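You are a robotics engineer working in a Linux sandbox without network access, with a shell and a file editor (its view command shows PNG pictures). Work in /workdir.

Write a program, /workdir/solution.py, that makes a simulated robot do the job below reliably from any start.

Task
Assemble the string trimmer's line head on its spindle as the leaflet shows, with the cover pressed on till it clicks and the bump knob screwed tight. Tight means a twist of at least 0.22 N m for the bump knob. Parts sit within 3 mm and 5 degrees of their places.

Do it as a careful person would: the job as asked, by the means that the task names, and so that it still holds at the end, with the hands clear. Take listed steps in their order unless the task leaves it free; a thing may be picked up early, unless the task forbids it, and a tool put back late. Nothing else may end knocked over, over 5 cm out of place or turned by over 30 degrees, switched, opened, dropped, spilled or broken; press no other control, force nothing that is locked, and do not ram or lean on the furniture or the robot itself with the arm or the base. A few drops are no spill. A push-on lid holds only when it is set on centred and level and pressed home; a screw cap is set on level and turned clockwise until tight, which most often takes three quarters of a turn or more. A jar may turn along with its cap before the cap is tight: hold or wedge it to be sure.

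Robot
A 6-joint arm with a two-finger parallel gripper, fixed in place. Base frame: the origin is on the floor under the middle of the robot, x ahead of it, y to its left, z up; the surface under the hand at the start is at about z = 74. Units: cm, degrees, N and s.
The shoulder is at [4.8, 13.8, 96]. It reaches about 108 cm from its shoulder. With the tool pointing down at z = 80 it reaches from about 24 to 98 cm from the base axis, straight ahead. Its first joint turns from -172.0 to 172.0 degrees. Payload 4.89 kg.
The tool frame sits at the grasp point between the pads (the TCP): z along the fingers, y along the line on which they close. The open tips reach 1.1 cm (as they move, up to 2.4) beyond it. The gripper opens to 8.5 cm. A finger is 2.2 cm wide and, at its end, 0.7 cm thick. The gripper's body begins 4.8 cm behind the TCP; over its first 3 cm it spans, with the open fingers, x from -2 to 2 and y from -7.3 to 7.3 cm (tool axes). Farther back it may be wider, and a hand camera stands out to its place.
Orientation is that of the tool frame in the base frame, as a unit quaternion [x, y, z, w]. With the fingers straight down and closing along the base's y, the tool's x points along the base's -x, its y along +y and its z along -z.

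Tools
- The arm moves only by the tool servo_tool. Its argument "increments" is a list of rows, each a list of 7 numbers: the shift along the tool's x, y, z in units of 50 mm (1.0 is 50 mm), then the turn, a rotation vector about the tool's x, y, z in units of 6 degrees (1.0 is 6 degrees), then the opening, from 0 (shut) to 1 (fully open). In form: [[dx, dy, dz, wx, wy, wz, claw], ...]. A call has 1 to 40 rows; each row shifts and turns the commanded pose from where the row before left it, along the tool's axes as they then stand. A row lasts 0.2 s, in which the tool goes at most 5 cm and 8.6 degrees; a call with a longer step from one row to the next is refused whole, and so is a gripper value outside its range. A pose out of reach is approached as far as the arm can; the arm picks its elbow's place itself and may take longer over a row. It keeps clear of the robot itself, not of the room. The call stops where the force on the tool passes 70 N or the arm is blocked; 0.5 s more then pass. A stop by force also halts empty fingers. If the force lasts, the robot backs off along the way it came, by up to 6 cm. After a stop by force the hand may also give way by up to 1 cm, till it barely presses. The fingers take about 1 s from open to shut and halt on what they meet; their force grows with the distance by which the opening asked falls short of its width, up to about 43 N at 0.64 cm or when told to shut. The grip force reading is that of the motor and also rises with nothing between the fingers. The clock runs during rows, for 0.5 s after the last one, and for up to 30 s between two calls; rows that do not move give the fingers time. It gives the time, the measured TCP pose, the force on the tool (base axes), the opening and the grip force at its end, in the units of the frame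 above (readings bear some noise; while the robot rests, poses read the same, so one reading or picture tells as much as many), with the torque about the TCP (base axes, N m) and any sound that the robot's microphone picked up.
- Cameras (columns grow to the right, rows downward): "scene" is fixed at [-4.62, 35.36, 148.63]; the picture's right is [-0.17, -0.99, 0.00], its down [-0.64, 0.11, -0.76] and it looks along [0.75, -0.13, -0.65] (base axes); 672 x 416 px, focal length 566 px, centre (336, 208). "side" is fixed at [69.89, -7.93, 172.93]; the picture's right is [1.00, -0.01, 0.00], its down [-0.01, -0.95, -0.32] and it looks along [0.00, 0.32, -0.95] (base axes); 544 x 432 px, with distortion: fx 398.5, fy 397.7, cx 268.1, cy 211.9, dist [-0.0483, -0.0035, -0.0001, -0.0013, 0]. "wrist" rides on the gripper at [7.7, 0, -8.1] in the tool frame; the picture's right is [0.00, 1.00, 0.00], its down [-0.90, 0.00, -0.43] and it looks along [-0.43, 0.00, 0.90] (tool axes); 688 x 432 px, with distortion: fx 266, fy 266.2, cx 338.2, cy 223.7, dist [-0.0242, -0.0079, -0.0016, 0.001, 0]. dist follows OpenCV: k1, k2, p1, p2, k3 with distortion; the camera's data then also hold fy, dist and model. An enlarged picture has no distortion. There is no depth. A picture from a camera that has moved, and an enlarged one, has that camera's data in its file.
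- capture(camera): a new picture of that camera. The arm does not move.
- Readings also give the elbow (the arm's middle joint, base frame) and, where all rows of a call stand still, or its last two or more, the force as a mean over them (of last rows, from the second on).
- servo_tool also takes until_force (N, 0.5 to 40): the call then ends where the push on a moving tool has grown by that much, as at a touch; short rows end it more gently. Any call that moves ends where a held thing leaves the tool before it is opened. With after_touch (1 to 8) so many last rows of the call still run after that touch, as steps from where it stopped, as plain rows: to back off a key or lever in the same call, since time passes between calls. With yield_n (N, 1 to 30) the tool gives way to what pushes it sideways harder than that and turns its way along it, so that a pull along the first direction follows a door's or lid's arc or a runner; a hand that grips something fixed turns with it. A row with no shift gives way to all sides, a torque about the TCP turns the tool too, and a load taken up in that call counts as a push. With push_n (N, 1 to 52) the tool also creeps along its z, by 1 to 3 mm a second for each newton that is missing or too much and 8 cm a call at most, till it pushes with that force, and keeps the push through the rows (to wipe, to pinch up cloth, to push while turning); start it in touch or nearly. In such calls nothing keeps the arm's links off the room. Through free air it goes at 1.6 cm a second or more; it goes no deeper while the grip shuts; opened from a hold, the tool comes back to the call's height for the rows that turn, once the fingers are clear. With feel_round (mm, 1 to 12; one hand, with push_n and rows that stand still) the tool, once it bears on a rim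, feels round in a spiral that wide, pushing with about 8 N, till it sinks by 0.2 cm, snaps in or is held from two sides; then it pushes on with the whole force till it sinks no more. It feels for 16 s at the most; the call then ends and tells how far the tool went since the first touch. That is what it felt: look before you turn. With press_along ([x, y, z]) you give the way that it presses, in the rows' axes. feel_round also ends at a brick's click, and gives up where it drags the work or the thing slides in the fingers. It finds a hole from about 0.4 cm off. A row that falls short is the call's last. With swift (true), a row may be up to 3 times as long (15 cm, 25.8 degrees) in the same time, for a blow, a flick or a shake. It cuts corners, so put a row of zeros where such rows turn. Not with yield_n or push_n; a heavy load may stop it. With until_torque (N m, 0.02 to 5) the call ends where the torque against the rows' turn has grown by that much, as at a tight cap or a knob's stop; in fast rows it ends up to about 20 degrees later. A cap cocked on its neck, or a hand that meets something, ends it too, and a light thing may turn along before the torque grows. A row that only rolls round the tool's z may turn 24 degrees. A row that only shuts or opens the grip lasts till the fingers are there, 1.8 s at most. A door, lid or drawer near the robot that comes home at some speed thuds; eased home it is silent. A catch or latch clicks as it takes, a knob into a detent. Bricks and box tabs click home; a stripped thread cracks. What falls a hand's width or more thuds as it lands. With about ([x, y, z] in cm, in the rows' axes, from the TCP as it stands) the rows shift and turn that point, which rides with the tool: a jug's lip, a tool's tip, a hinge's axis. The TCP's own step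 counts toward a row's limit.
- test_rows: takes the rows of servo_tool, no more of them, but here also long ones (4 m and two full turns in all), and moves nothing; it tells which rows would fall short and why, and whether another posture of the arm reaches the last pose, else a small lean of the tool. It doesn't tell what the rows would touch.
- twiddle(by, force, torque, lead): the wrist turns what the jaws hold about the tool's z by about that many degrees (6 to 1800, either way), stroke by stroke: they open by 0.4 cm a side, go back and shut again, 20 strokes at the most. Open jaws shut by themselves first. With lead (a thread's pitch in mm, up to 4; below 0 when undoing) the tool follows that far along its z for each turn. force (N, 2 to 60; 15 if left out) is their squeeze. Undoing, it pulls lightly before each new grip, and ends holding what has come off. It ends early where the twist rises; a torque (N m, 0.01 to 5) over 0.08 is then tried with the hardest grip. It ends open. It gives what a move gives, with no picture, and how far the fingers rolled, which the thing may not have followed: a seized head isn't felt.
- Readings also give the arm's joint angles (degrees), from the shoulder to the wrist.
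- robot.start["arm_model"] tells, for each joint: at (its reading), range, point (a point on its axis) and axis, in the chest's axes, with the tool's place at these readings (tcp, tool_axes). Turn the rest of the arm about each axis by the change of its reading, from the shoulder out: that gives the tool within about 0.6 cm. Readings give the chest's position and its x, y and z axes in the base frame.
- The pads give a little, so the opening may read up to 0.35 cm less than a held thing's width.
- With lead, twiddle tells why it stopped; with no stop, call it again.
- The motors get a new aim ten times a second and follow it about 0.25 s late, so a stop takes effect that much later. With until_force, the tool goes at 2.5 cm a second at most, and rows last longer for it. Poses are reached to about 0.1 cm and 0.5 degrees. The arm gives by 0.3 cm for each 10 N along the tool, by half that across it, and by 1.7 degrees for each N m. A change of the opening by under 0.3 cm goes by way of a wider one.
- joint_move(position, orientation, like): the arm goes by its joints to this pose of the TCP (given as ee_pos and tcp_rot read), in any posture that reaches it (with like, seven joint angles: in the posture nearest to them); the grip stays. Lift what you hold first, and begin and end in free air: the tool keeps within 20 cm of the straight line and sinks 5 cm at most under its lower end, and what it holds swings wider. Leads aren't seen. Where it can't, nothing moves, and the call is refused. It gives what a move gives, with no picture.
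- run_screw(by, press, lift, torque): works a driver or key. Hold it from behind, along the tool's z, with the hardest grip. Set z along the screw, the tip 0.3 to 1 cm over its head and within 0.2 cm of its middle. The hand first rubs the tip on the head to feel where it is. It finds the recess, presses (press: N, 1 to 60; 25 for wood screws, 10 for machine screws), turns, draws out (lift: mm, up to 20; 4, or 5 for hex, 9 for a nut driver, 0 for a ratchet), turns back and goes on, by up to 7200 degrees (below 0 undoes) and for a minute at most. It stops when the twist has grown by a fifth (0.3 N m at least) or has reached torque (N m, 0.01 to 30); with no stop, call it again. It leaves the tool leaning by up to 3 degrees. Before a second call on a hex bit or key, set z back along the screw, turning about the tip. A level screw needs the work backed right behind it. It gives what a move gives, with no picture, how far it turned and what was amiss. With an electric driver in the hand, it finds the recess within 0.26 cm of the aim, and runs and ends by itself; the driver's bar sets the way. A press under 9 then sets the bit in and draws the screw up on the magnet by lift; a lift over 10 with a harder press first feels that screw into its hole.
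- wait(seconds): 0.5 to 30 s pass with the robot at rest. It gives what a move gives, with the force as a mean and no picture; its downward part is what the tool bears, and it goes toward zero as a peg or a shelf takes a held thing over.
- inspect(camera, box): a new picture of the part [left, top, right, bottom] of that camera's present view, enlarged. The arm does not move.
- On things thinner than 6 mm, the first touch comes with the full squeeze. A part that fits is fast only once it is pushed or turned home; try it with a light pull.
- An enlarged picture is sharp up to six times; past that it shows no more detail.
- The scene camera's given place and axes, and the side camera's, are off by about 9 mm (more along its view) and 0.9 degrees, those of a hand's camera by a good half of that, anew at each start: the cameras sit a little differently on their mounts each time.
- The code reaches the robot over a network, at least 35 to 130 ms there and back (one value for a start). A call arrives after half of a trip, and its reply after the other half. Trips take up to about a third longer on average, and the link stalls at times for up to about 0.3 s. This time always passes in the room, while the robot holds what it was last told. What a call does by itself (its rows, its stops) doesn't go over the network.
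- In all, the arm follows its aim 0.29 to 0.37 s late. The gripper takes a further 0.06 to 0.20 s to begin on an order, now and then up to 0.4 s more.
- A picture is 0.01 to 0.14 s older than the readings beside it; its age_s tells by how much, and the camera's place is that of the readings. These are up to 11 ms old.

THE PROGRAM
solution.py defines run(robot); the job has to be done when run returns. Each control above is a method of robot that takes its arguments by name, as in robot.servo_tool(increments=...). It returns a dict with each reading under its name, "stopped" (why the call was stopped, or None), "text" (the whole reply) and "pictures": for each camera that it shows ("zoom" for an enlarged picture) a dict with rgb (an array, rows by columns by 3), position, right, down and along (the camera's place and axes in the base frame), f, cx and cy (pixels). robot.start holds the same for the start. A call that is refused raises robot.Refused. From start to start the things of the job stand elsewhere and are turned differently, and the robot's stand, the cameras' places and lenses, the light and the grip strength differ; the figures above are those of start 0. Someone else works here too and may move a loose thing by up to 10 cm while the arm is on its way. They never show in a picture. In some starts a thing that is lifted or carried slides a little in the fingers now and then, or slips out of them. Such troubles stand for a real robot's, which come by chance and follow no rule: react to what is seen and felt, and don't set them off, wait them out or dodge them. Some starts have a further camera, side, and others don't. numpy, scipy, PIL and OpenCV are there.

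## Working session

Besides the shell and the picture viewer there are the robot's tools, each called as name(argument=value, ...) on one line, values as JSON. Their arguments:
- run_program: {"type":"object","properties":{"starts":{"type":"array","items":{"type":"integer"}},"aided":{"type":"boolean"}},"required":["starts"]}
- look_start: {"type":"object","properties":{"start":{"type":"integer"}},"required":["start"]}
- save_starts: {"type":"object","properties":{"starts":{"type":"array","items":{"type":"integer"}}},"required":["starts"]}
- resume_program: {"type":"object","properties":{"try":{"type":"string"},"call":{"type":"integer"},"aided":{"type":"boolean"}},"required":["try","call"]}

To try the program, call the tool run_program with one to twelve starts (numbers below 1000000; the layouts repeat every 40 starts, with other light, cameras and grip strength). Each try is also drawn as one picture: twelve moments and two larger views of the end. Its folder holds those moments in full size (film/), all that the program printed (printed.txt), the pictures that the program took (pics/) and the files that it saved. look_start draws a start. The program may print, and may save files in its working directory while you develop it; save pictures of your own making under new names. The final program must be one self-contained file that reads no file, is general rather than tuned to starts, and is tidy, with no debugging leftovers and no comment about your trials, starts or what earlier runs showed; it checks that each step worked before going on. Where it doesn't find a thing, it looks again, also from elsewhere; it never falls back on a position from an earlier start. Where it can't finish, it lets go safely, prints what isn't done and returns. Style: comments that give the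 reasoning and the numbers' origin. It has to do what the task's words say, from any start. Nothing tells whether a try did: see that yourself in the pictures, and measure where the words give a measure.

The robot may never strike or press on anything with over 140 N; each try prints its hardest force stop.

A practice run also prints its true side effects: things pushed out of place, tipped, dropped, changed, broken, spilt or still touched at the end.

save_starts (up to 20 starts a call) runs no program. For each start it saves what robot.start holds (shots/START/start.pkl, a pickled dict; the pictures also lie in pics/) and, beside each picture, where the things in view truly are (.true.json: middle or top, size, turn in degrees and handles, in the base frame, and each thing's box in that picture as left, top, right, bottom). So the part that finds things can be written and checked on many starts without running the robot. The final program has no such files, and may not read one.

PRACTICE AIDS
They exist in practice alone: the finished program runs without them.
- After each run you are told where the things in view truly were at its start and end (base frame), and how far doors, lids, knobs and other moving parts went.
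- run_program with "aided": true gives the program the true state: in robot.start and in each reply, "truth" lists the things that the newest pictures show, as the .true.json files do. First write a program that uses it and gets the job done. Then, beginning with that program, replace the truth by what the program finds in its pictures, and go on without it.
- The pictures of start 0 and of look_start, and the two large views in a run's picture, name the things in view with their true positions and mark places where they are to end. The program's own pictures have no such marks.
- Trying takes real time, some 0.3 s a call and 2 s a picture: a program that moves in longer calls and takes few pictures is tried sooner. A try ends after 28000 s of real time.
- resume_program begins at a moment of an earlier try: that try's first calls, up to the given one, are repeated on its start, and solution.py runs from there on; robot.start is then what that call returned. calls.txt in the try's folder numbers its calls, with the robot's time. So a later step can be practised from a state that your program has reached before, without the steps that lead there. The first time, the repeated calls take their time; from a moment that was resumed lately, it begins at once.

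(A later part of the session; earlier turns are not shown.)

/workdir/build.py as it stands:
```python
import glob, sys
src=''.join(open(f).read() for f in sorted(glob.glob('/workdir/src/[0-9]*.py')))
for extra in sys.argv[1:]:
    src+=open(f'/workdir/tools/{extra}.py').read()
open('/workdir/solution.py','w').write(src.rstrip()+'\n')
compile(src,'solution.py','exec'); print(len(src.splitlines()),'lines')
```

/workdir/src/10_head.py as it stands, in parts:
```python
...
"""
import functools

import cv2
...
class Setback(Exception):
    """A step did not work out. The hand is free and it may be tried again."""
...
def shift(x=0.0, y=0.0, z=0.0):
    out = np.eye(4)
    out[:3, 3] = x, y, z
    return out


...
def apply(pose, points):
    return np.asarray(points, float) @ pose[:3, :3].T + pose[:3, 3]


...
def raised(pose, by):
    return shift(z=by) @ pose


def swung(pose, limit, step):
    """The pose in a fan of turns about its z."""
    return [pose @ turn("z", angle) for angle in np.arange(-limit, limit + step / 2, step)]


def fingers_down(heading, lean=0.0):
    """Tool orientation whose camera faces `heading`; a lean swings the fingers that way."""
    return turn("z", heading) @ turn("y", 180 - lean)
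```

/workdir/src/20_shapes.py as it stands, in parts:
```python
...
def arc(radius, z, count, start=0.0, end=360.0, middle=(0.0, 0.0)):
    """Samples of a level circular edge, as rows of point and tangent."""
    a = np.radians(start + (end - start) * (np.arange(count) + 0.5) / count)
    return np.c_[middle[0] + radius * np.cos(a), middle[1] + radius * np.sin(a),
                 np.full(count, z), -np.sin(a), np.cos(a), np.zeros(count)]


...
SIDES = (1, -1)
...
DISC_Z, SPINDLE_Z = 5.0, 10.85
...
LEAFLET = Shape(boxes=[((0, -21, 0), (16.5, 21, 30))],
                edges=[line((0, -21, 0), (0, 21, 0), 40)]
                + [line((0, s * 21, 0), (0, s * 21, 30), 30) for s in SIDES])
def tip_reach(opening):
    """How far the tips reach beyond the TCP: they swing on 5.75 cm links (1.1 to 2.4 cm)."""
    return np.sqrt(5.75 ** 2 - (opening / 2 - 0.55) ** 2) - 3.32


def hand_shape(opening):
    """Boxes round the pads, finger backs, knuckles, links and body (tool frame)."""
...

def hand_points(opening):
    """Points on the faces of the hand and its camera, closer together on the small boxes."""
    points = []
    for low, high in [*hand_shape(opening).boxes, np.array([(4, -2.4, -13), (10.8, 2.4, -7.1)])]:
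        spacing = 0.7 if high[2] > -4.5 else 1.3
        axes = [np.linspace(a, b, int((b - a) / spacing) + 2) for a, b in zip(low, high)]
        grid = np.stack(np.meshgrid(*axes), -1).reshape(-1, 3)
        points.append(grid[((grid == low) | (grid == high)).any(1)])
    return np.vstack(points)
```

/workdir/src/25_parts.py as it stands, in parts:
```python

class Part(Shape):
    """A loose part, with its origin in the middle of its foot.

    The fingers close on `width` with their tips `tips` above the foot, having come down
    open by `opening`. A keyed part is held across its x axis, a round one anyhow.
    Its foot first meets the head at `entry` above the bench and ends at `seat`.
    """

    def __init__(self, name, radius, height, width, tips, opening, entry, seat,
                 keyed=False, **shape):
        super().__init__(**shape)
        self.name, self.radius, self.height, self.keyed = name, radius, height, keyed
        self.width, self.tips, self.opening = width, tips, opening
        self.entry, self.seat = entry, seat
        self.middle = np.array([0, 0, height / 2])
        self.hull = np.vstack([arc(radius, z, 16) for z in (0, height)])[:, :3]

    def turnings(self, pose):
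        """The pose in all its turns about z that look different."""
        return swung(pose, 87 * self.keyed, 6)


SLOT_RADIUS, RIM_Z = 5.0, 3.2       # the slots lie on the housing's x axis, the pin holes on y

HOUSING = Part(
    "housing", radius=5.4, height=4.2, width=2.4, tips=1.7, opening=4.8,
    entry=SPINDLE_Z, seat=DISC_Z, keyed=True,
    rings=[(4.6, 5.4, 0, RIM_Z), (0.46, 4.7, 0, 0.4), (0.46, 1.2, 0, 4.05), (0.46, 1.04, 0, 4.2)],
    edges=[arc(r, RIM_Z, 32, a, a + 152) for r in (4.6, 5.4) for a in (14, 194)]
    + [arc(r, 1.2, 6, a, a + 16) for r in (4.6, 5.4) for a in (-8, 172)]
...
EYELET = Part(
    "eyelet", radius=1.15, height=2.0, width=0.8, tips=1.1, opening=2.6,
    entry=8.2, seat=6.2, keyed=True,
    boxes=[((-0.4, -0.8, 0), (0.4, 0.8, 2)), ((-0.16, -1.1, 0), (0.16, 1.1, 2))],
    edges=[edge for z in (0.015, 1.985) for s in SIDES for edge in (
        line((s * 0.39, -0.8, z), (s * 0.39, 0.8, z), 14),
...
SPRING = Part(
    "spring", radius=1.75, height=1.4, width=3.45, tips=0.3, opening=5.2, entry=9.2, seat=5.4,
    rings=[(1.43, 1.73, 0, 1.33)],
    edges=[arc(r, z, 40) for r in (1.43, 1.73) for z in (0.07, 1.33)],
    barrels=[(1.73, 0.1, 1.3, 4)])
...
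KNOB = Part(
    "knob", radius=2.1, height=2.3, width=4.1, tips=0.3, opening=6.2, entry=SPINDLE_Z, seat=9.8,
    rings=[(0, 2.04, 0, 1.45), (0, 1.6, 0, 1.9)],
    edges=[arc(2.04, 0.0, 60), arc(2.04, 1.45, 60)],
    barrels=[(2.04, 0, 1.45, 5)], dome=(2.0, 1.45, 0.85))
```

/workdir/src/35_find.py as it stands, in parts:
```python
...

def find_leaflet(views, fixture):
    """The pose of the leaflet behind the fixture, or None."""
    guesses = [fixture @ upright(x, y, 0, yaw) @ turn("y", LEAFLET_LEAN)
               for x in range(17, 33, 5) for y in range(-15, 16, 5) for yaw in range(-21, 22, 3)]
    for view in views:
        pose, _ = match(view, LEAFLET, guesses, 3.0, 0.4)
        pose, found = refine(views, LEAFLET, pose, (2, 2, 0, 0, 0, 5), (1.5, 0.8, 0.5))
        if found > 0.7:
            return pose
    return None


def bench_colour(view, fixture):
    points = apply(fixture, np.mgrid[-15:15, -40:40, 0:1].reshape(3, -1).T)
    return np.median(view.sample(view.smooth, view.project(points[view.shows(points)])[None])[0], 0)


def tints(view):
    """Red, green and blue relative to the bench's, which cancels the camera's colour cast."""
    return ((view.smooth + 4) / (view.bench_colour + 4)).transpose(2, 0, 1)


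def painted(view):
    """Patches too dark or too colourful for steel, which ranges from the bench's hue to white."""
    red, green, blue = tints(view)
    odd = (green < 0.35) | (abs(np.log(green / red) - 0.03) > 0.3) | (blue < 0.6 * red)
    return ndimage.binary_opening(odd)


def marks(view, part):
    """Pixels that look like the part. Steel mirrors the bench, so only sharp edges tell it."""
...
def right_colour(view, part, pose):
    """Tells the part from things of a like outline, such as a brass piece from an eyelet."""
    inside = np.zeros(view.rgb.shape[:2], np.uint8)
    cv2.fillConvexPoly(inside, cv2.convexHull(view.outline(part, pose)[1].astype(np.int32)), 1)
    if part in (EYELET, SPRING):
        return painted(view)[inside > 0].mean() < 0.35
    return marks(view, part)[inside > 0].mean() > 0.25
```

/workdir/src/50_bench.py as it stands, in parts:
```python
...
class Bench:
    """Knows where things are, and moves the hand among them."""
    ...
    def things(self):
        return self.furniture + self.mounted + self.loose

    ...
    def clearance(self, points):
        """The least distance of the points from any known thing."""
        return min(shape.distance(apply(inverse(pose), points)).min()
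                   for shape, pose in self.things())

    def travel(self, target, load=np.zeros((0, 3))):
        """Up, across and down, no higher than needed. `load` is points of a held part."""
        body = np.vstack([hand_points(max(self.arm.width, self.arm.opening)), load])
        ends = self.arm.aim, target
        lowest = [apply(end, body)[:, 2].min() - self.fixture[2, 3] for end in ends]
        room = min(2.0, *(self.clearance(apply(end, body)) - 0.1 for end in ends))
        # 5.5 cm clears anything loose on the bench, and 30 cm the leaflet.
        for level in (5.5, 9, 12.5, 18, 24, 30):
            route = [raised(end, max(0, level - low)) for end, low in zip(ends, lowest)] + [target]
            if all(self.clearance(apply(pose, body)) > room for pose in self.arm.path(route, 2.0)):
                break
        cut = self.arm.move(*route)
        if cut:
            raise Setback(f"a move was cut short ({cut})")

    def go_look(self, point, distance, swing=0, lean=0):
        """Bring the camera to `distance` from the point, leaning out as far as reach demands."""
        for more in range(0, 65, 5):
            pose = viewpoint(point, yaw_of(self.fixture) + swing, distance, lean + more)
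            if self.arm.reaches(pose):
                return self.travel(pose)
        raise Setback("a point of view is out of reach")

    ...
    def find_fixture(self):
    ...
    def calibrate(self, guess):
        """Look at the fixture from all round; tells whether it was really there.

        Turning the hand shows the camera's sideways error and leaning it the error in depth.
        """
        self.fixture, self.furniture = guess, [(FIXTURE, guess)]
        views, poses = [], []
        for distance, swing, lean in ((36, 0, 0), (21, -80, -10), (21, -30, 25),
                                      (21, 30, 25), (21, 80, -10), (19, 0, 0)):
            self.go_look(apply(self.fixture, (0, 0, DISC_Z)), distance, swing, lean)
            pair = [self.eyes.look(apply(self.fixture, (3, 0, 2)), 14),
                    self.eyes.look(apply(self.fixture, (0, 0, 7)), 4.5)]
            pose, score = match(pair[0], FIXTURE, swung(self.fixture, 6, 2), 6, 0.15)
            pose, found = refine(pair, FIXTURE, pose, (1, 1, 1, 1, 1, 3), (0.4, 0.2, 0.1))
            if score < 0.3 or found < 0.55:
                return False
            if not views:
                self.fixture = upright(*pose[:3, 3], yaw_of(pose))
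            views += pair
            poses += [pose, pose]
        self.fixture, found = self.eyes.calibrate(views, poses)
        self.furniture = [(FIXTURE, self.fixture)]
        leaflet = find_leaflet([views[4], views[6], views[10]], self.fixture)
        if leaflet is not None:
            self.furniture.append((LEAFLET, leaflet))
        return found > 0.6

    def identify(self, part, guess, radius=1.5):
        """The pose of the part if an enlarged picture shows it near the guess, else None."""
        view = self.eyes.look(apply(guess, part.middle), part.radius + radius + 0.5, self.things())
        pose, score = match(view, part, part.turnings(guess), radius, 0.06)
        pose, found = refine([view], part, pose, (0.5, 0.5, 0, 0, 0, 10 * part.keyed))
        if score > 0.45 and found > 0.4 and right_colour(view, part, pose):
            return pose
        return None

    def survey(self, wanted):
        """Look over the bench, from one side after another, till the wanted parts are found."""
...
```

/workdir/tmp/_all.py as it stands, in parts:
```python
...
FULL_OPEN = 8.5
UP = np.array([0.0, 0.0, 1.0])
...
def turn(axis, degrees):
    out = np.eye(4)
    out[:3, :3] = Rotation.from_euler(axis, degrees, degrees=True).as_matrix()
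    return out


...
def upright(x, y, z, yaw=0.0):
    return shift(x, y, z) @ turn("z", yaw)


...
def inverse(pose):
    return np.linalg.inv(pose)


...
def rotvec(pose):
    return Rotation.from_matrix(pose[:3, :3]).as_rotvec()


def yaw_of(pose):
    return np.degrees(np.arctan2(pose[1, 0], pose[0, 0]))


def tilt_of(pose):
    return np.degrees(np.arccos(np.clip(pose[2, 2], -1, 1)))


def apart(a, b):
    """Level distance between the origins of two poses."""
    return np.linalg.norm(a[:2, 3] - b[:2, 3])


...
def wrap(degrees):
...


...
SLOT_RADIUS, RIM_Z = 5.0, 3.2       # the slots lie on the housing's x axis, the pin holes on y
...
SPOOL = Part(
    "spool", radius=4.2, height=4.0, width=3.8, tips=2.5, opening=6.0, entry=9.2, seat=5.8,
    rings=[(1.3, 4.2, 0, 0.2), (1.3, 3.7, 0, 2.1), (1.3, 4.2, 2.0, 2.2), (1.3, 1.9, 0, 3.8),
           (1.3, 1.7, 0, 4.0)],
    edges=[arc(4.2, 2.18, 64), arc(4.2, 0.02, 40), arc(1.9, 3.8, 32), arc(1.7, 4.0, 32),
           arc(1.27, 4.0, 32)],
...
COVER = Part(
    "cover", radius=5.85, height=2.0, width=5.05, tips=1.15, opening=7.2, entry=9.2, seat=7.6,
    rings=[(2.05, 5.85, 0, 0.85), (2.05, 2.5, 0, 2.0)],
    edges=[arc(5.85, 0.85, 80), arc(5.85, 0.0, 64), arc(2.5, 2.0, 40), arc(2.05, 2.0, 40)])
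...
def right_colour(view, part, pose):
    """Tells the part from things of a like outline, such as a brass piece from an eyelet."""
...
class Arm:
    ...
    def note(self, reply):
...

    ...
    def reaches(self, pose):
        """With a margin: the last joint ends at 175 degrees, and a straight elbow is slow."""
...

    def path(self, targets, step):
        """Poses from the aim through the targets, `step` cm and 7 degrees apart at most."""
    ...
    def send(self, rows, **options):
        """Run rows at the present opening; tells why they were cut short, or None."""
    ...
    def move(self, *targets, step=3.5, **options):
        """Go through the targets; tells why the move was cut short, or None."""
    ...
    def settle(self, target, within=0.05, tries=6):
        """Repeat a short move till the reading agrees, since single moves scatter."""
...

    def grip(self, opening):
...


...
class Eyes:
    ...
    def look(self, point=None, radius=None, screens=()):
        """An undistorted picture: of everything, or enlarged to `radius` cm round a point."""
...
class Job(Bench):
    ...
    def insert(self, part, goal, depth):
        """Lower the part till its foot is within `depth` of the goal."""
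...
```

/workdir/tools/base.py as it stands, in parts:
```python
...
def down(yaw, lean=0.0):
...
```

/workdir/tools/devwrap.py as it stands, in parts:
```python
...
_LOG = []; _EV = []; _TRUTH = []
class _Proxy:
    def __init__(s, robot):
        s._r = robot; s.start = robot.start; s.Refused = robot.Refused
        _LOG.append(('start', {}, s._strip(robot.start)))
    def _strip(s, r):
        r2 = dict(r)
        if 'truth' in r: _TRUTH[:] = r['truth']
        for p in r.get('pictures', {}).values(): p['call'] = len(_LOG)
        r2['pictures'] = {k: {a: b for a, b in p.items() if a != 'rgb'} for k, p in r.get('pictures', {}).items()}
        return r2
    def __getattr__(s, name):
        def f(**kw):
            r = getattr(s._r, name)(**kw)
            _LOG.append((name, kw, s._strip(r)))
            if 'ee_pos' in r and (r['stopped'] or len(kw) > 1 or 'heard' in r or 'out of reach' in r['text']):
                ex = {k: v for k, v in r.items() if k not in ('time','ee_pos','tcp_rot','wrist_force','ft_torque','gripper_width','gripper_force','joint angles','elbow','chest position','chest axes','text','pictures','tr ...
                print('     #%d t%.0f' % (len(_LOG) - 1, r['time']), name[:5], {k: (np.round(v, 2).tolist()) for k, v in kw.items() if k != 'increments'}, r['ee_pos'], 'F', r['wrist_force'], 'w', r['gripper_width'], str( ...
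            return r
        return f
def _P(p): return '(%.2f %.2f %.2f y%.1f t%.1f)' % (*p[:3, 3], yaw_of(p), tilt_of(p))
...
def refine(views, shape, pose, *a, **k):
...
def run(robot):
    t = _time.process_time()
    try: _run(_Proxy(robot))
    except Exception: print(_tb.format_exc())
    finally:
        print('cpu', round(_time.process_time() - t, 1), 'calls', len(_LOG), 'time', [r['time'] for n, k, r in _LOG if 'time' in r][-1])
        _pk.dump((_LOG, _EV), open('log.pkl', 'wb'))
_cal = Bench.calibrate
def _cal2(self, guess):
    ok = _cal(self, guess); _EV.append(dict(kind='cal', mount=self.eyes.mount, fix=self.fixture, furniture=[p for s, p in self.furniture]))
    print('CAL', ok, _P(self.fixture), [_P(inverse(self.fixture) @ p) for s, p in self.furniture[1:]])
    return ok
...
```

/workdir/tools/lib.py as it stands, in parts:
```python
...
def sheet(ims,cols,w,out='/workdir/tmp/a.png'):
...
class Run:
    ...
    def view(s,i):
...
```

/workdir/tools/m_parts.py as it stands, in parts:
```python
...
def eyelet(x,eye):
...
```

```bash
cd /workdir && python tools/ev.py 014_start3 eyelet | awk '{print}' | sort -k5 -r | head -12; python tools/ev.py 014_start0 eyelet 0 120 show
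```

```text
[101] eyelet ['survey', 'identify'] m0.70 f0.68 (-9.24 32.97 0.00 y-58.4 t0.0)
[61] eyelet ['survey', 'identify'] m0.70 f0.67 (-9.26 32.96 0.00 y-59.0 t0.0)
[27] eyelet ['survey', 'identify'] m0.69 f0.69 (-9.22 32.99 0.00 y-58.6 t0.0)
[147] eyelet ['survey', 'identify'] m0.68 f0.65 (-9.23 32.96 0.00 y-58.9 t0.0)
[85] eyelet ['survey', 'identify'] m0.60 f0.66 (-8.17 -5.22 0.00 y-6.4 t0.0)
[128] eyelet ['survey', 'identify'] m0.57 f0.62 (-8.17 -5.22 0.00 y-7.6 t0.0)
[168] eyelet ['survey', 'identify'] m0.48 f0.53 (-4.27 1.17 0.00 y-0.2 t0.0)
[108] eyelet ['survey', 'identify'] m0.47 f0.52 (-5.71 45.63 0.00 y6.8 t0.0)
[29] eyelet ['survey', 'identify'] m0.45 f0.67 (-4.23 -0.08 0.00 y-1.4 t0.0)
[103] eyelet ['survey', 'identify'] m0.44 f0.65 (-4.24 -0.10 0.00 y-1.0 t0.0)
[64] eyelet ['survey', 'identify'] m0.43 f0.64 (-4.24 -0.12 0.00 y-1.0 t0.0)
[67] eyelet ['survey', 'identify'] m0.43 f0.31 (1.02 10.55 0.00 y-14.7 t0.0)
[25] eyelet ['survey', 'identify'] m0.47 f0.56 (-4.30 -0.44 0.00 y0.3 t0.0)
[26] eyelet ['survey', 'identify'] m0.61 f0.66 (6.02 23.18 0.00 y78.9 t0.0)
[62] eyelet ['pick', 'identify'] m0.68 f0.96 (5.96 23.23 0.00 y81.2 t0.0)
[65] eyelet ['pick', 'identify'] m0.60 f0.94 (5.94 23.26 0.00 y81.2 t0.0)
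[69] eyelet ['fit', 'pick'] m-1.00 f0.88 (5.98 23.24 0.00 y80.5 t0.0)
[70] eyelet ['pick', 'check_hold'] m-1.00 f0.90 (6.01 23.24 -0.16 y80.5 t1.8)
[72] eyelet ['fit', 'check_hold'] m-1.00 f0.88 (0.06 -4.82 9.03 y90.0 t1.5)
[84] eyelet ['assemble', 'fit'] m-1.00 f0.00 (-0.08 -4.98 6.20 y90.1 t0.0)
[91] eyelet ['survey', 'identify'] m0.64 f0.71 (-16.27 19.48 0.00 y61.8 t0.0)
[100] eyelet ['pick', 'identify'] m0.65 f0.95 (-16.40 19.45 0.00 y61.3 t0.0)
[102] eyelet ['pick', 'identify'] m0.63 f0.89 (-16.38 19.46 0.00 y61.3 t0.0)
[107] eyelet ['fit', 'pick'] m-1.00 f0.86 (-16.38 19.46 0.00 y65.5 t0.0)
[108] eyelet ['pick', 'check_hold'] m-1.00 f0.85 (-16.35 19.44 -0.11 y65.5 t1.8)
[110] eyelet ['fit', 'check_hold'] m-1.00 f0.83 (-0.15 5.09 9.48 y90.0 t0.7)
[117] eyelet ['assemble', 'fit'] m-1.00 f0.00 (-0.07 5.05 6.20 y90.2 t0.0)
```

View /workdir/tmp/a.png

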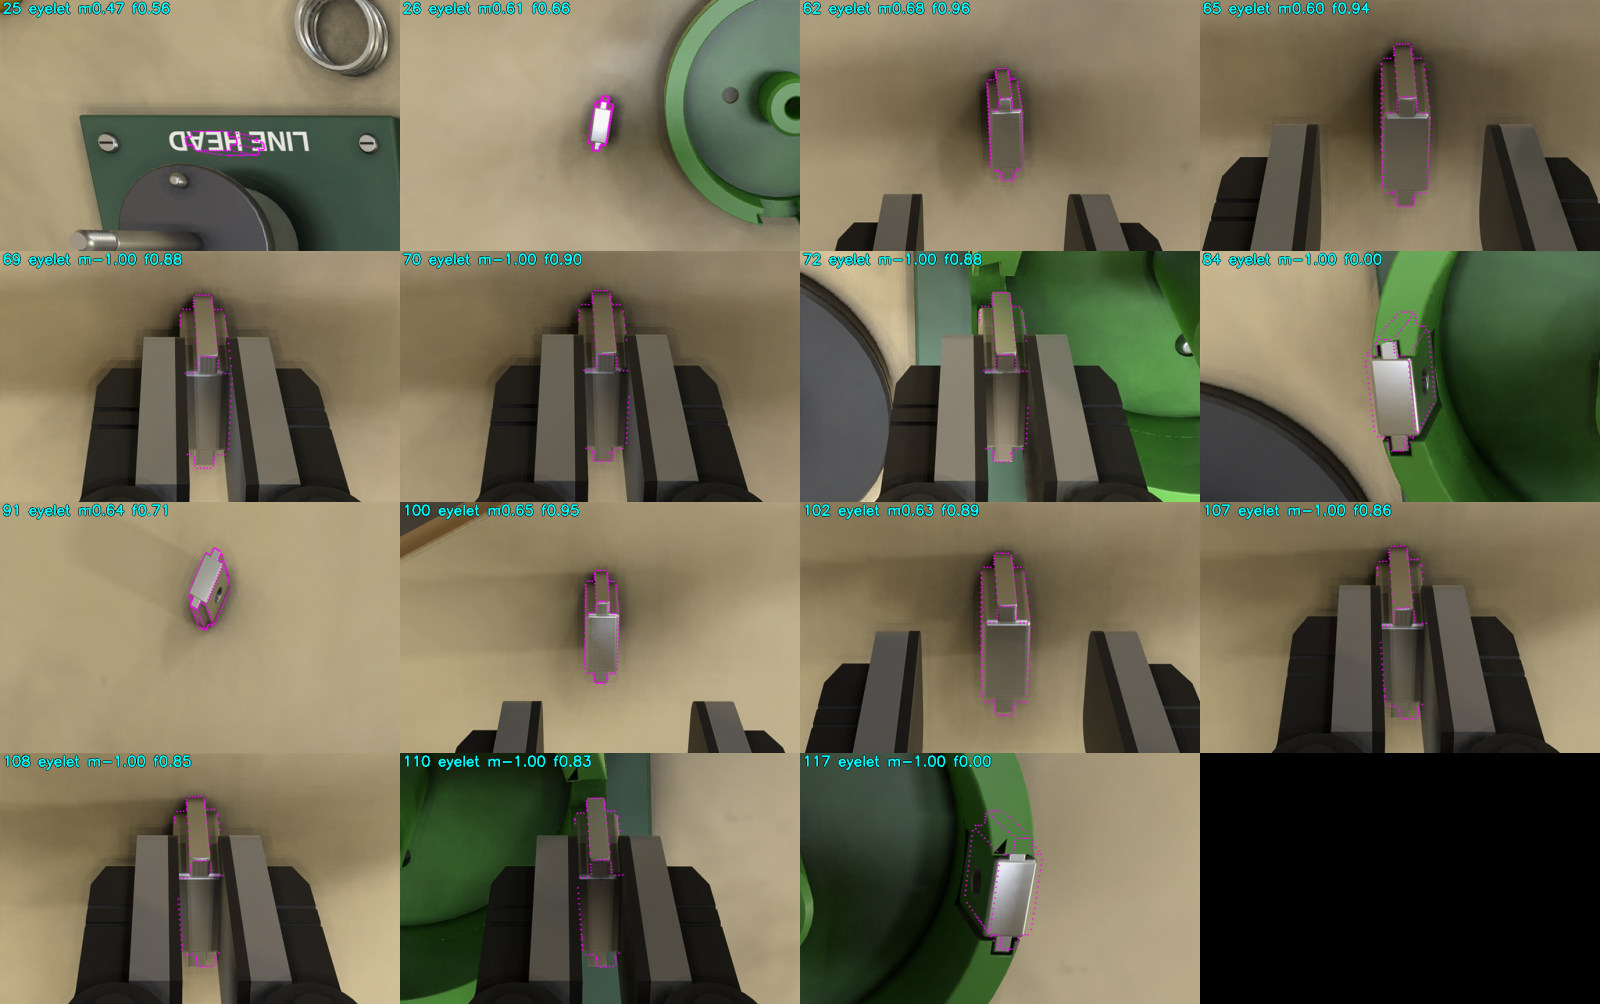

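```bash
cd /workdir && python - <<'E'
import re
def sub(f,a,b,n=1):
    s=open(f).read(); assert s.count(a)>=1,(f,a); open(f,'w').write(s.replace(a,b) if n==0 else s.replace(a,b,n))
sub('src/10_head.py','import functools\n','import collections\nimport functools\n')
sub('src/10_head.py','def swung(','''def backed(tool, by):
    return tool @ shift(z=-by)


def swung(''')
sub('src/20_shapes.py','''def hand_points(opening):
    """Points on the faces of the hand and its camera, closer together on the small boxes."""
    points = []
    for low, high in [*hand_shape(opening).boxes, np.array([(4, -2.4, -13), (10.8, 2.4, -7.1)])]:
        spacing = 0.7 if high[2] > -4.5 else 1.3
''','''def hand_points(opening):
    """Points on the faces of the hand, its camera and the wrist, closest on the fingers."""
    camera, wrist = [(4, -2.4, -13), (10.8, 2.4, -7.1)], [(-5, -5, -32), (5, 5, -17)]
    points = []
    for low, high in np.array([*hand_shape(opening).boxes, camera, wrist]):
        spacing = 0.7 if high[2] > -4.5 else 1.3 if high[2] > -7.5 else 3.0
''')
s=open('src/25_parts.py').read()
a=s.index('class Part(Shape)'); b=s.index('SLOT_RADIUS, RIM_Z')
s=s[:a]+'''# tool is the tool's pose in the part's frame. A hold that is not proper for mounting
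# serves to move the part to a roomier place, within easy reach.
Hold = collections.namedtuple("Hold", "tool width opening proper")


class Part(Shape):
    """A loose part, with its origin in the middle of its foot.

    The fingers close on `width` with their tips `tips` above the foot. A keyed part is held
    across its x axis. Its foot meets the head at `entry` above the bench and ends at `seat`.
    """

    def __init__(self, name, radius, height, width, tips, entry, seat, keyed=False, **shape):
        super().__init__(**shape)
        self.name, self.radius, self.height, self.keyed = name, radius, height, keyed
        self.width, self.tips, self.entry, self.seat = width, tips, entry, seat
        self.middle = np.array([0, 0, height / 2])
        self.hull = np.vstack([arc(r, z, int(8 * r) + 4) for z in (0, height)
                               for r in np.arange(radius, 0, -1.0)])[:, :3]

    def turnings(self, pose):
        """The pose in all its turns about z that look different."""
        return swung(pose, 87 * self.keyed, 6)

    def hold(self, angle, lean, width):
        """A leaning finger dips one corner, so it is set that much higher."""
        tips = shift(z=self.tips + 1.1 * abs(np.sin(np.radians(lean))))
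        return Hold(backed(tips @ fingers_down(angle, lean), tip_reach(width)), width, width + 2,
                    proper=lean == 0 and (angle % 180 == 90 or not self.keyed))

    def holds(self):
        """All ways to take the part. An eyelet may also be taken across its tongues."""
        if self is EYELET:
            sides = [(0, 2.2), (90, self.width), (180, 2.2), (270, self.width)]
        else:
            sides = [(angle, self.width) for angle in range(0, 360, 15)]
        return [self.hold(angle, lean, width)
                for lean in (0, 9, -9, 17, -17, 24, -24, 30) for angle, width in sides]


'''+s[b:]
s=re.sub(r' opening=[\d.]+,','',s)
open('src/25_parts.py','w').write(s)

s=open('src/50_bench.py').read()
a=s.index('    def travel('); b=s.index('    def go_look')
s=s[:a]+'''    def safe_height(self, pose, body):
        """How low the tool may come from above: 2 cm off known things, and over loose ones."""
        floor = self.fixture[2, 3] + HOUSING.height + 1 - apply(pose, body)[:, 2].min()
        lift, room = floor + 26, 1.0        # from over the leaflet's top
        while room > 0.3 and lift > floor:
            room = self.clearance(apply(raised(pose, lift), body)) - 1.8
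            lift -= max(room, 0)
        return pose[2, 3] + max(lift, floor)

    def travel(self, target, load=np.zeros((0, 3))):
        """Up, across and down, no higher than needed. `load` is points of a held part."""
        body = np.vstack([hand_points(max(self.arm.width, self.arm.opening)), load])
        route = self.arm.path([target], 2.0)
        direct = np.array([pose[2, 3] for pose in route])
        # Each height also serves its neighbours, since the arm cuts corners.
        heights = ndimage.maximum_filter([self.safe_height(pose, body) for pose in route], 3)
        heights = np.maximum(heights, direct.min() if len(load) else direct)
        heights = np.minimum(np.maximum.accumulate(heights),
                             np.maximum.accumulate(heights[::-1])[::-1])
        cut = self.arm.move(*map(raised, route, heights - direct), target)
        if cut:
            raise Setback(f"a move was cut short ({cut})")

'''+s[b:]
s=s.replace('''        leaflet = find_leaflet([views[4], views[6], views[10]], self.fixture)
        if leaflet is not None:
            self.furniture.append((LEAFLET, leaflet))
        return found > 0.6
''','''        return found > 0.6

    def find_leaflet(self):
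        """The leaflet stands behind the fixture, where the hand has to keep clear of it."""
        views = []
        for side in (-26, 0, 26, 13, -13):
            self.go_look(apply(self.fixture, (5, side, 0)), 42, 0, -10)
            views.append(self.eyes.look(screens=self.furniture))
            pose = leaflet_pose(views, self.fixture) if len(views) > 2 else None
            if pose is not None:
                return self.furniture.append((LEAFLET, pose))
''')
open('src/50_bench.py','w').write(s)
sub('src/35_find.py','def find_leaflet(','def leaflet_pose(')
sub('src/35_find.py','''    if part in (EYELET, SPRING):
        return painted(view)[inside > 0].mean() < 0.35
    return marks(view, part)[inside > 0].mean() > 0.25
''','''    if part in (EYELET, SPRING):
        return painted(view)[inside > 0].mean() < 0.35
    return part is not KNOB or marks(view, part)[inside > 0].mean() > 0.25
''')
E
cat > tmp/t.py <<'E'
import sys; sys.path.insert(0,'/workdir/tools')
from lib import *
r=Run('014_start0')
v=r.view(r.pics[12]); bc=bench_colour(v,r.fix); print(bc)
ims=[]
for i in (25,26,62,65,139):
    v=r.view(i); v.bench_colour=bc; ims+= [v.rgb, np.dstack([painted(v)*255,marks(v,EYELET)*255,0*painted(v)]).astype(np.uint8)]
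    if i==25: print(tints(v)[:,210,300], v.smooth[210,300])
sheet(ims,4,400)
E
python tmp/t.py
```

```text
[156.117 141.459 110.742]
[0.434 0.626 0.645] [65.438 87.089 69.978]
```

View /workdir/tmp/a.png

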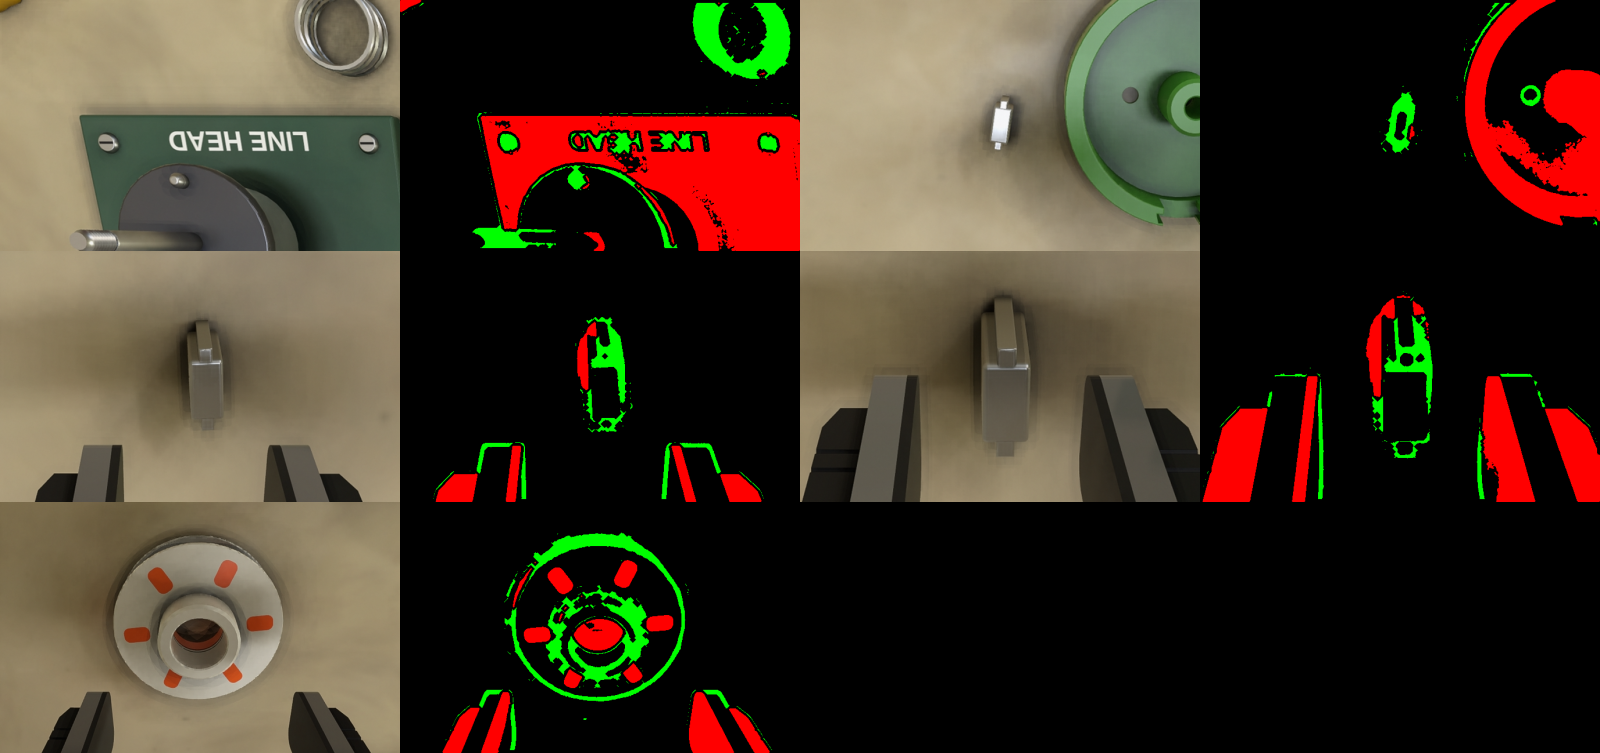

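```bash
cd /workdir && python - <<'E'
def sub(f,a,b,n=1):
    s=open(f).read(); assert s.count(a)>=1,(f,a); open(f,'w').write(s.replace(a,b) if n==0 else s.replace(a,b,n))
sub('src/50_bench.py','''        if score > 0.45 and found > 0.4 and right_colour(view, part, pose):
            return pose
''','''        if score > 0.45 and found > 0.4 and right_colour(view, part, pose):
            if self.clearance(apply(pose, [0.3 * UP])) > 0:
                return pose
''')
E
cat > src/60_job.py <<'E'

# -------------------------------------------------------------------- hand

class Hand(Bench):
    """Takes parts up, watches how they sit in the fingers and puts them down."""

    def __init__(self, robot):
        super().__init__(robot)
        self.part = self.hold = None
        self.held = None        # the held part's pose in the tool frame

    def plan_hold(self, part, pose):
        """The best hold that is within reach and leaves the hand room on its way in."""
        best, best_merit = None, -np.inf
        for hold in part.holds():
            tool = pose @ hold.tool
            swing = abs(wrap(yaw_of(tool) + 180 - yaw_of(self.fixture)))
            merit = 1.5 * hold.proper - (180 - tilt_of(tool)) / 30 - swing / 300
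            way = [tool, backed(tool, 2)] + [raised(backed(tool, 5), up) for up in range(0, 12, 2)]
            if merit + 2.8 < best_merit or not all(map(self.arm.reaches, way[:4])):
                continue
            body = np.vstack([hand_points(hold.opening), hand_points(hold.width)])
            room = self.clearance(np.vstack([apply(at, body) for at in way]))
            merit += min(room, 1.2) + 4 * min(room, 0.4)
            if room > 0.15 and merit > best_merit:
                best, best_merit = hold, merit
        if best is None:
            raise Setback(f"the hand cannot get at the {part.name}")
        return best

    def lower(self, target, force=5, step=0.4):
        """A slow move that ends at a touch; tells whether it did."""
        return bool(self.arm.move(target, step=step, until_force=force))

    def pick(self, part, pose):
        arm = self.arm
        hold = self.plan_hold(part, pose)
        arm.opening = hold.opening
        self.travel(backed(pose @ hold.tool, part.height - part.tips + 4.5))
        pose = self.identify(part, pose)
        if pose is None:
            raise Setback(f"the {part.name} is no longer where it was")
        hold = self.plan_hold(part, pose)
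        grasp = pose @ hold.tool
        arm.opening = hold.opening
        if np.linalg.norm(rotvec(inverse(arm.pose) @ grasp)) > 0.2:
            self.travel(backed(grasp, 5))
        near = backed(grasp, part.height - part.tips + 0.6)
        arm.move(near, step=1.5)
        arm.settle(near, 0.15)
        again = self.identify(part, pose, 0.6)
        if again is None or apart(again, pose) > 0.3:
            raise Setback(f"the {part.name} has been moved")
        if self.lower(grasp):
            raise Setback(f"the fingers met something beside the {part.name}")
        arm.settle(grasp, 0.08)
        arm.grip(0)
        self.part, self.hold = part, hold
        if abs(arm.width - hold.width) > 0.4:
            self.release()
            raise Setback(f"the fingers missed the {part.name}")
        # The pads centre the part between them, and square up an eyelet.
        view = self.eyes.look(apply(pose, part.middle), part.radius + 1, self.things())
        held = inverse(view.tool) @ pose
        held[1, 3] = 0
        if part is EYELET:
            held[:3, :3] = hold.tool[:3, :3].T
        pose, _ = refine([view], part, view.tool @ held, (0.2, 0, 0, 0, 0, 2 * (part is HOUSING)),
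                         axes=view.tool)
        self.held = inverse(view.tool) @ pose
        self.check_hold()

    def check_hold(self):
        part = self.part
        pose = self.arm.pose @ self.held
        view = self.eyes.look(apply(pose, part.middle), part.radius + 1)
        pose, found = refine([view], part, view.tool @ self.held, (0.3, 0, 0.3, 0, 5, 2 * (part is HOUSING)), axes=view.tool @ shift(z=tip_reach(part.width)))
        d = inverse(view.tool) @ pose
        print("   inhand", self.arm.width, d[:3, 3] - self.held[:3, 3], np.degrees(rotvec(d @ inverse(self.held))), round(found, 2))

    def release(self):
        self.arm.grip(self.hold.width + 1.2)
        self.part = None
        self.arm.move(backed(self.arm.aim, 5), step=1.5)

    def carry(self, pose):
        self.travel(pose @ inverse(self.held), apply(self.held, self.part.hull))

    def facing(self, pose, keyed=False):
        """The held part's pose, turned such that the camera stays on the robot's side."""
        angle = wrap(yaw_of(self.fixture) + 180 - yaw_of(pose @ inverse(self.held)))
        return pose @ turn("z", 180 * round(angle / 180) if keyed else angle)

    def set_down(self):
        """Stand the held part on a bare spot of the bench nearby."""
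        part = self.part
        spots = [self.fixture @ shift(x, y) for x in range(-12, 13, 3) for y in range(-33, 34, 3)]
        for spot in sorted(spots, key=lambda spot: apart(spot, self.arm.pose)):
            spot = self.facing(spot)
            if (self.clearance(apply(spot, part.hull)) > 5 and
                    self.arm.reaches(raised(spot, 14) @ fingers_down(yaw_of(self.fixture) - yaw_of(spot)))):
                break
        self.carry(raised(spot, 5))
        self.lower(raised(spot, -0.4) @ inverse(self.held), force=3)
        pose = self.arm.pose @ self.held
        self.release()
        self.loose.insert(0, (part, upright(*pose[:2, 3], spot[2, 3], yaw_of(pose))))


# --------------------------------------------------------------------- job

class Job(Hand):
    def __init__(self, robot):
        super().__init__(robot)
        self.todo = [HOUSING, EYELET, EYELET, SPRING, SPOOL, COVER, KNOB]

    def fetch(self, part):
        for _ in range(3):
            if part not in dict(self.loose):
                self.survey(self.todo)
            if part not in dict(self.loose):
                raise Setback(f"the {part.name} was not found")
            self.pick(*self.loose.pop([kind for kind, _ in self.loose].index(part)))
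            if self.hold.proper:
                return
            self.set_down()
        raise Setback(f"no proper hold of the {part.name} was had")

    def goal(self, part):
        if part is EYELET:
            side = SIDES[len(self.mounted) - 1]
            return self.mounted[0][1] @ shift(side * SLOT_RADIUS, 0, EYELET.seat - DISC_Z)
        return self.fixture @ upright(0, 0, part.seat, 90)

    def insert(self, part, goal, depth):
        """Lower the part till its foot is within `depth` of the goal."""
        tool = goal @ inverse(self.held)
        over = part.entry - part.seat + 0.4
        if self.lower(raised(tool, over)):
            print("   early touch")
        self.arm.settle(raised(tool, over))
        self.check_hold()
        for _ in range(4):
            self.lower(raised(tool, depth - 0.25), step=0.2)
            left = self.arm.pose[2, 3] - tool[2, 3]
            print("   left %.2f" % left, (self.arm.pose - tool)[:2, 3])
            if left < depth + 0.15:
                return
            if part is COVER and left < 0.6:
                return
            self.arm.send([np.zeros(6)] * 6, push_n=8, feel_round=3)
            self.arm.aim = self.arm.pose
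            print("   FEEL %.2f" % (self.arm.pose[2, 3] - tool[2, 3]), (self.arm.pose - tool)[:2, 3])
            if self.arm.pose[2, 3] - tool[2, 3] < depth + 0.15:
                return
        raise RuntimeError(f"the {part.name} would not go in")

    def screw(self):
        arm = self.arm
        start = arm.pose
        arm.send([[0, 0, 0, 0, 0, 1.4]] * 14, push_n=8)
        rolled = 0
        for _ in range(10):
            arm.note(self.robot.twiddle(by=480, force=30, torque=0.35, lead=1.25))
            arm.aim, arm.opening = arm.pose, arm.width
            rolled += arm.reply["fingers rolled"]
            if arm.reply["stopped"]:
                break
            z = start[2, 3] - min(0.7, rolled / 360 * 0.125)
            arm.settle(shift(*self.fixture[:2, 3], z) @ fingers_down(yaw_of(arm.pose) + 180), 0.1)
        print("   screwed", rolled, arm.reply["stopped"])

    def fit(self, part):
        self.fetch(part)
        goal = self.facing(self.goal(part), part.keyed)
        top = part.entry if part is EYELET else SPINDLE_Z
        self.carry(raised(goal, top - part.seat + 1.2))
        self.check_hold()
        self.insert(part, goal, {EYELET: 1.25, KNOB: 0.7}.get(part, 0))
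        if part is COVER:
            self.arm.send([np.zeros(6)] * 8, push_n=20)
            self.arm.aim = self.arm.pose
            print("   heard", self.arm.heard)
        if part is KNOB:
            self.screw()
        self.release()
        self.arm.opening = FULL_OPEN
        views = []
        for swing, lean in ((-45, 10), (45, 10)):
            self.go_look(apply(self.fixture, (0, 0, 7.5)), 20, swing, lean)
            views.append(self.eyes.look(apply(goal, part.middle), part.radius + 1, self.things()))
        pose, found = refine(views, part, goal, (0.1, 0.1, 0.5, 3, 3, 3 * part.keyed))
        d = inverse(goal) @ pose
        print("   placed", d[:3, 3], np.degrees(rotvec(d)), round(found, 2))
        if part is HOUSING:
            goal, found = refine(views, part, goal, (0.1, 0.1, 0, 0, 0, 3))
        self.mounted.append((part, goal))

    def assemble(self):
        self.find_fixture()
        self.find_leaflet()
        setbacks = 0
        while self.todo and setbacks < 4:
            try:
                self.fit(self.todo[0])
                self.todo.pop(0)
            except Setback as why:
                print("Setback:", why)
                self.part = None
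                setbacks += 1


def run(robot):
    job = Job(robot)
    job.assemble()
    print("left", [part.name for part in job.todo])
E
python - <<'E'
def sub(f,a,b,n=1):
    s=open(f).read(); assert s.count(a)>=1,(f,a); open(f,'w').write(s.replace(a,b) if n==0 else s.replace(a,b,n))
f='/workdir/tools/devwrap.py'
sub(f,"class _Proxy:",'''import builtins as _bi
_VERB = []
def print(*a):
    s = ' '.join(str(x) for x in a); _VERB.append(s if s.startswith('     #') else '[%d] %s' % (len(_LOG) - 1, s))
    if not s.startswith(' '): _bi.print('[%d]' % (len(_LOG) - 1), s[-1500:] if 'Traceback' in s else s[:130])
class _Proxy:''')
sub(f,"'pictures','truth') and v}","'pictures','truth','stops so far') and v and not k.startswith(('joints allow', 'stopped in'))}")
sub(f,"        _pk.dump(","        open('verbose.txt', 'w').write('\\n'.join(_VERB) + '\\n')\n        _pk.dump(")
sub(f,"print('CAL', ok,","print(' CAL' if ok else 'CAL', ok,")
open(f,'a').write('''_fit = Job.fit
def _fit2(self, part):
    print(' FIT', part.name); _EV.append(dict(kind='fit', call=len(_LOG), shape=part.name)); return _fit(self, part)
Job.fit = _fit2
_ph = Hand.plan_hold
def _ph2(self, part, pose):
    h = _ph(self, part, pose); t = pose @ h.tool
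    print('   hold lean %.0f swing %.0f w %.1f room %.2f proper %s' % (180 - tilt_of(t), wrap(yaw_of(t) + 180 - yaw_of(self.fixture)), h.width, self.clearance(apply(t, hand_points(h.opening))), h.proper)); return h
Hand.plan_hold = _ph2
_fl = Bench.find_leaflet
def _fl2(self):
    _fl(self); print(' leaflet' if self.furniture[1:] else 'NO LEAFLET', [_P(inverse(self.fixture) @ p) for s, p in self.furniture[1:]]); _EV.append(dict(kind='leaflet', furniture=[p for s, p in self.furniture]))
Bench.find_leaflet = _fl2
''')
sub('/workdir/src/20_shapes.py','def hand_points(opening):','@functools.lru_cache(64)\ndef hand_points(opening):')
E
python build.py devwrap
```

```text
1260 lines
```

run_program(starts=[0,3,1], aided=true)

```text
start 0: the program ran to its end; ended at 515 s after 212 calls; force stops 0; side effects: none; picture: runs/015_start0/film.png
truly, at the start (base frame, cm): line head housing middle [49.9, 53.3, 76.1], turned -137.0 degrees; line eyelet middle [43.3, 29.8, 75.0], turned -74.0 degrees; line eyelet middle [56.4, 48.3, 75.0], turned -54.0 degrees; feed spring middle [58.6, 25.0, 74.7], turned 82.0 degrees; wound line spool middle [80.5, 3.8, 76.0], turned -39.0 degrees; spool cover middle [84.0, 23.7, 75.0], turned -58.0 degrees; bump knob middle [67.5, 11.9, 75.1], turned -142.0 degrees
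truly, at the end (base frame, cm): line head housing middle [68.6, 27.6, 81.1], turned 137.0 degrees; line eyelet middle [65.0, 31.0, 81.2], turned -43.0 degrees; line eyelet middle [72.2, 24.2, 81.2], turned -43.0 degrees; feed spring middle [68.7, 27.6, 80.1], turned 82.0 degrees; wound line spool middle [68.6, 27.6, 81.8], turned -39.0 degrees; spool cover middle [68.6, 27.6, 82.6], turned -58.0 degrees; bump knob middle [68.6, 27.6, 84.9], turned -177.0 degrees; leaflet middle [92.3, 47.5, 87.3], turned -46.0 degrees
truly, parts that move: left bar clamp release button slides from 0 (shut) to 5 (open) mm: -0 at the start, -0 to -0 on the way, -0 at the end
[136] Setback: the spool has been moved
[212] left []
[212] cpu 21.5 calls 213 time 515.1

start 3: the program ran to its end; ended at 357 s after 266 calls; force stops 0; side effects: none; picture: runs/015_start3/film.png
truly, at the start (base frame, cm): line head housing middle [21.3, 63.6, 76.1], turned 0.0 degrees; line eyelet middle [39.2, 54.8, 75.0], turned -96.0 degrees; line eyelet middle [1.0, 53.7, 75.0], turned -149.0 degrees; feed spring middle [17.9, 50.6, 74.7], turned -111.0 degrees; wound line spool middle [68.2, 65.6, 76.0], turned 163.0 degrees; spool cover middle [50.5, 66.0, 75.0], turned -125.0 degrees; bump knob middle [46.0, 51.8, 75.1], turned -100.0 degrees
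truly, at the end (base frame, cm): line head housing middle [34.0, 63.0, 81.1], turned 1.0 degrees; line eyelet middle [36.9, 51.1, 75.0], turned -90.0 degrees; line eyelet middle [39.0, 63.1, 81.2], turned -179.0 degrees; feed spring middle [17.9, 50.6, 74.7], turned -111.0 degrees; wound line spool middle [68.2, 65.6, 76.0], turned 163.0 degrees; spool cover middle [50.5, 66.0, 75.0], turned -125.0 degrees; bump knob middle [46.0, 51.8, 75.1], turned -100.0 degrees; leaflet middle [38.3, 90.8, 87.3], turned 1.0 degrees
[150] Setback: no proper hold of the eyelet was had
[173] Setback: a move was cut short (stopped in row 7: the held thing left the tool; the commanded pose is now the measured one)
[227] Setback: no proper hold of the eyelet was had
[266] Setback: no proper hold of the eyelet was had
[266] left ['eyelet', 'spring', 'spool', 'cover', 'knob']
[266] cpu 28.7 calls 267 time 357.2

start 1: the program ran to its end; ended at 281 s after 216 calls; force stops 0; side effects: none; picture: runs/015_start1/film.png
truly, at the start (base frame, cm): line head housing middle [54.8, 46.6, 76.1], turned 44.0 degrees; line eyelet middle [51.9, 26.8, 75.0], turned 121.0 degrees; line eyelet middle [36.1, 43.3, 75.0], turned 43.0 degrees; feed spring middle [85.1, 35.6, 74.7], turned -28.0 degrees; wound line spool middle [86.8, 18.9, 76.0], turned 41.0 degrees; spool cover middle [105.6, 11.2, 75.0], turned 33.0 degrees; bump knob middle [75.3, 4.9, 75.1], turned 69.0 degrees
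truly, at the end (base frame, cm): line head housing middle [68.6, 27.5, 81.1], turned -45.0 degrees; line eyelet middle [72.2, 24.0, 81.2], turned 136.0 degrees; line eyelet middle [65.1, 31.1, 81.2], turned -47.0 degrees; feed spring middle [85.1, 35.6, 74.7], turned -28.0 degrees; wound line spool middle [86.8, 18.9, 76.0], turned 41.0 degrees; spool cover middle [105.6, 11.2, 75.0], turned 33.0 degrees; bump knob middle [75.3, 4.9, 75.1], turned 69.0 degrees; leaflet middle [90.4, 53.0, 87.3], turned -42.0 degrees
[131] Setback: the spring has been moved
[164] Setback: the spring is no longer where it was
[190] Setback: the spring is no longer where it was
[216] Setback: the spring is no longer where it was
[216] left ['spring', 'spool', 'cover', 'knob']
[216] cpu 43.9 calls 217 time 280.5
```

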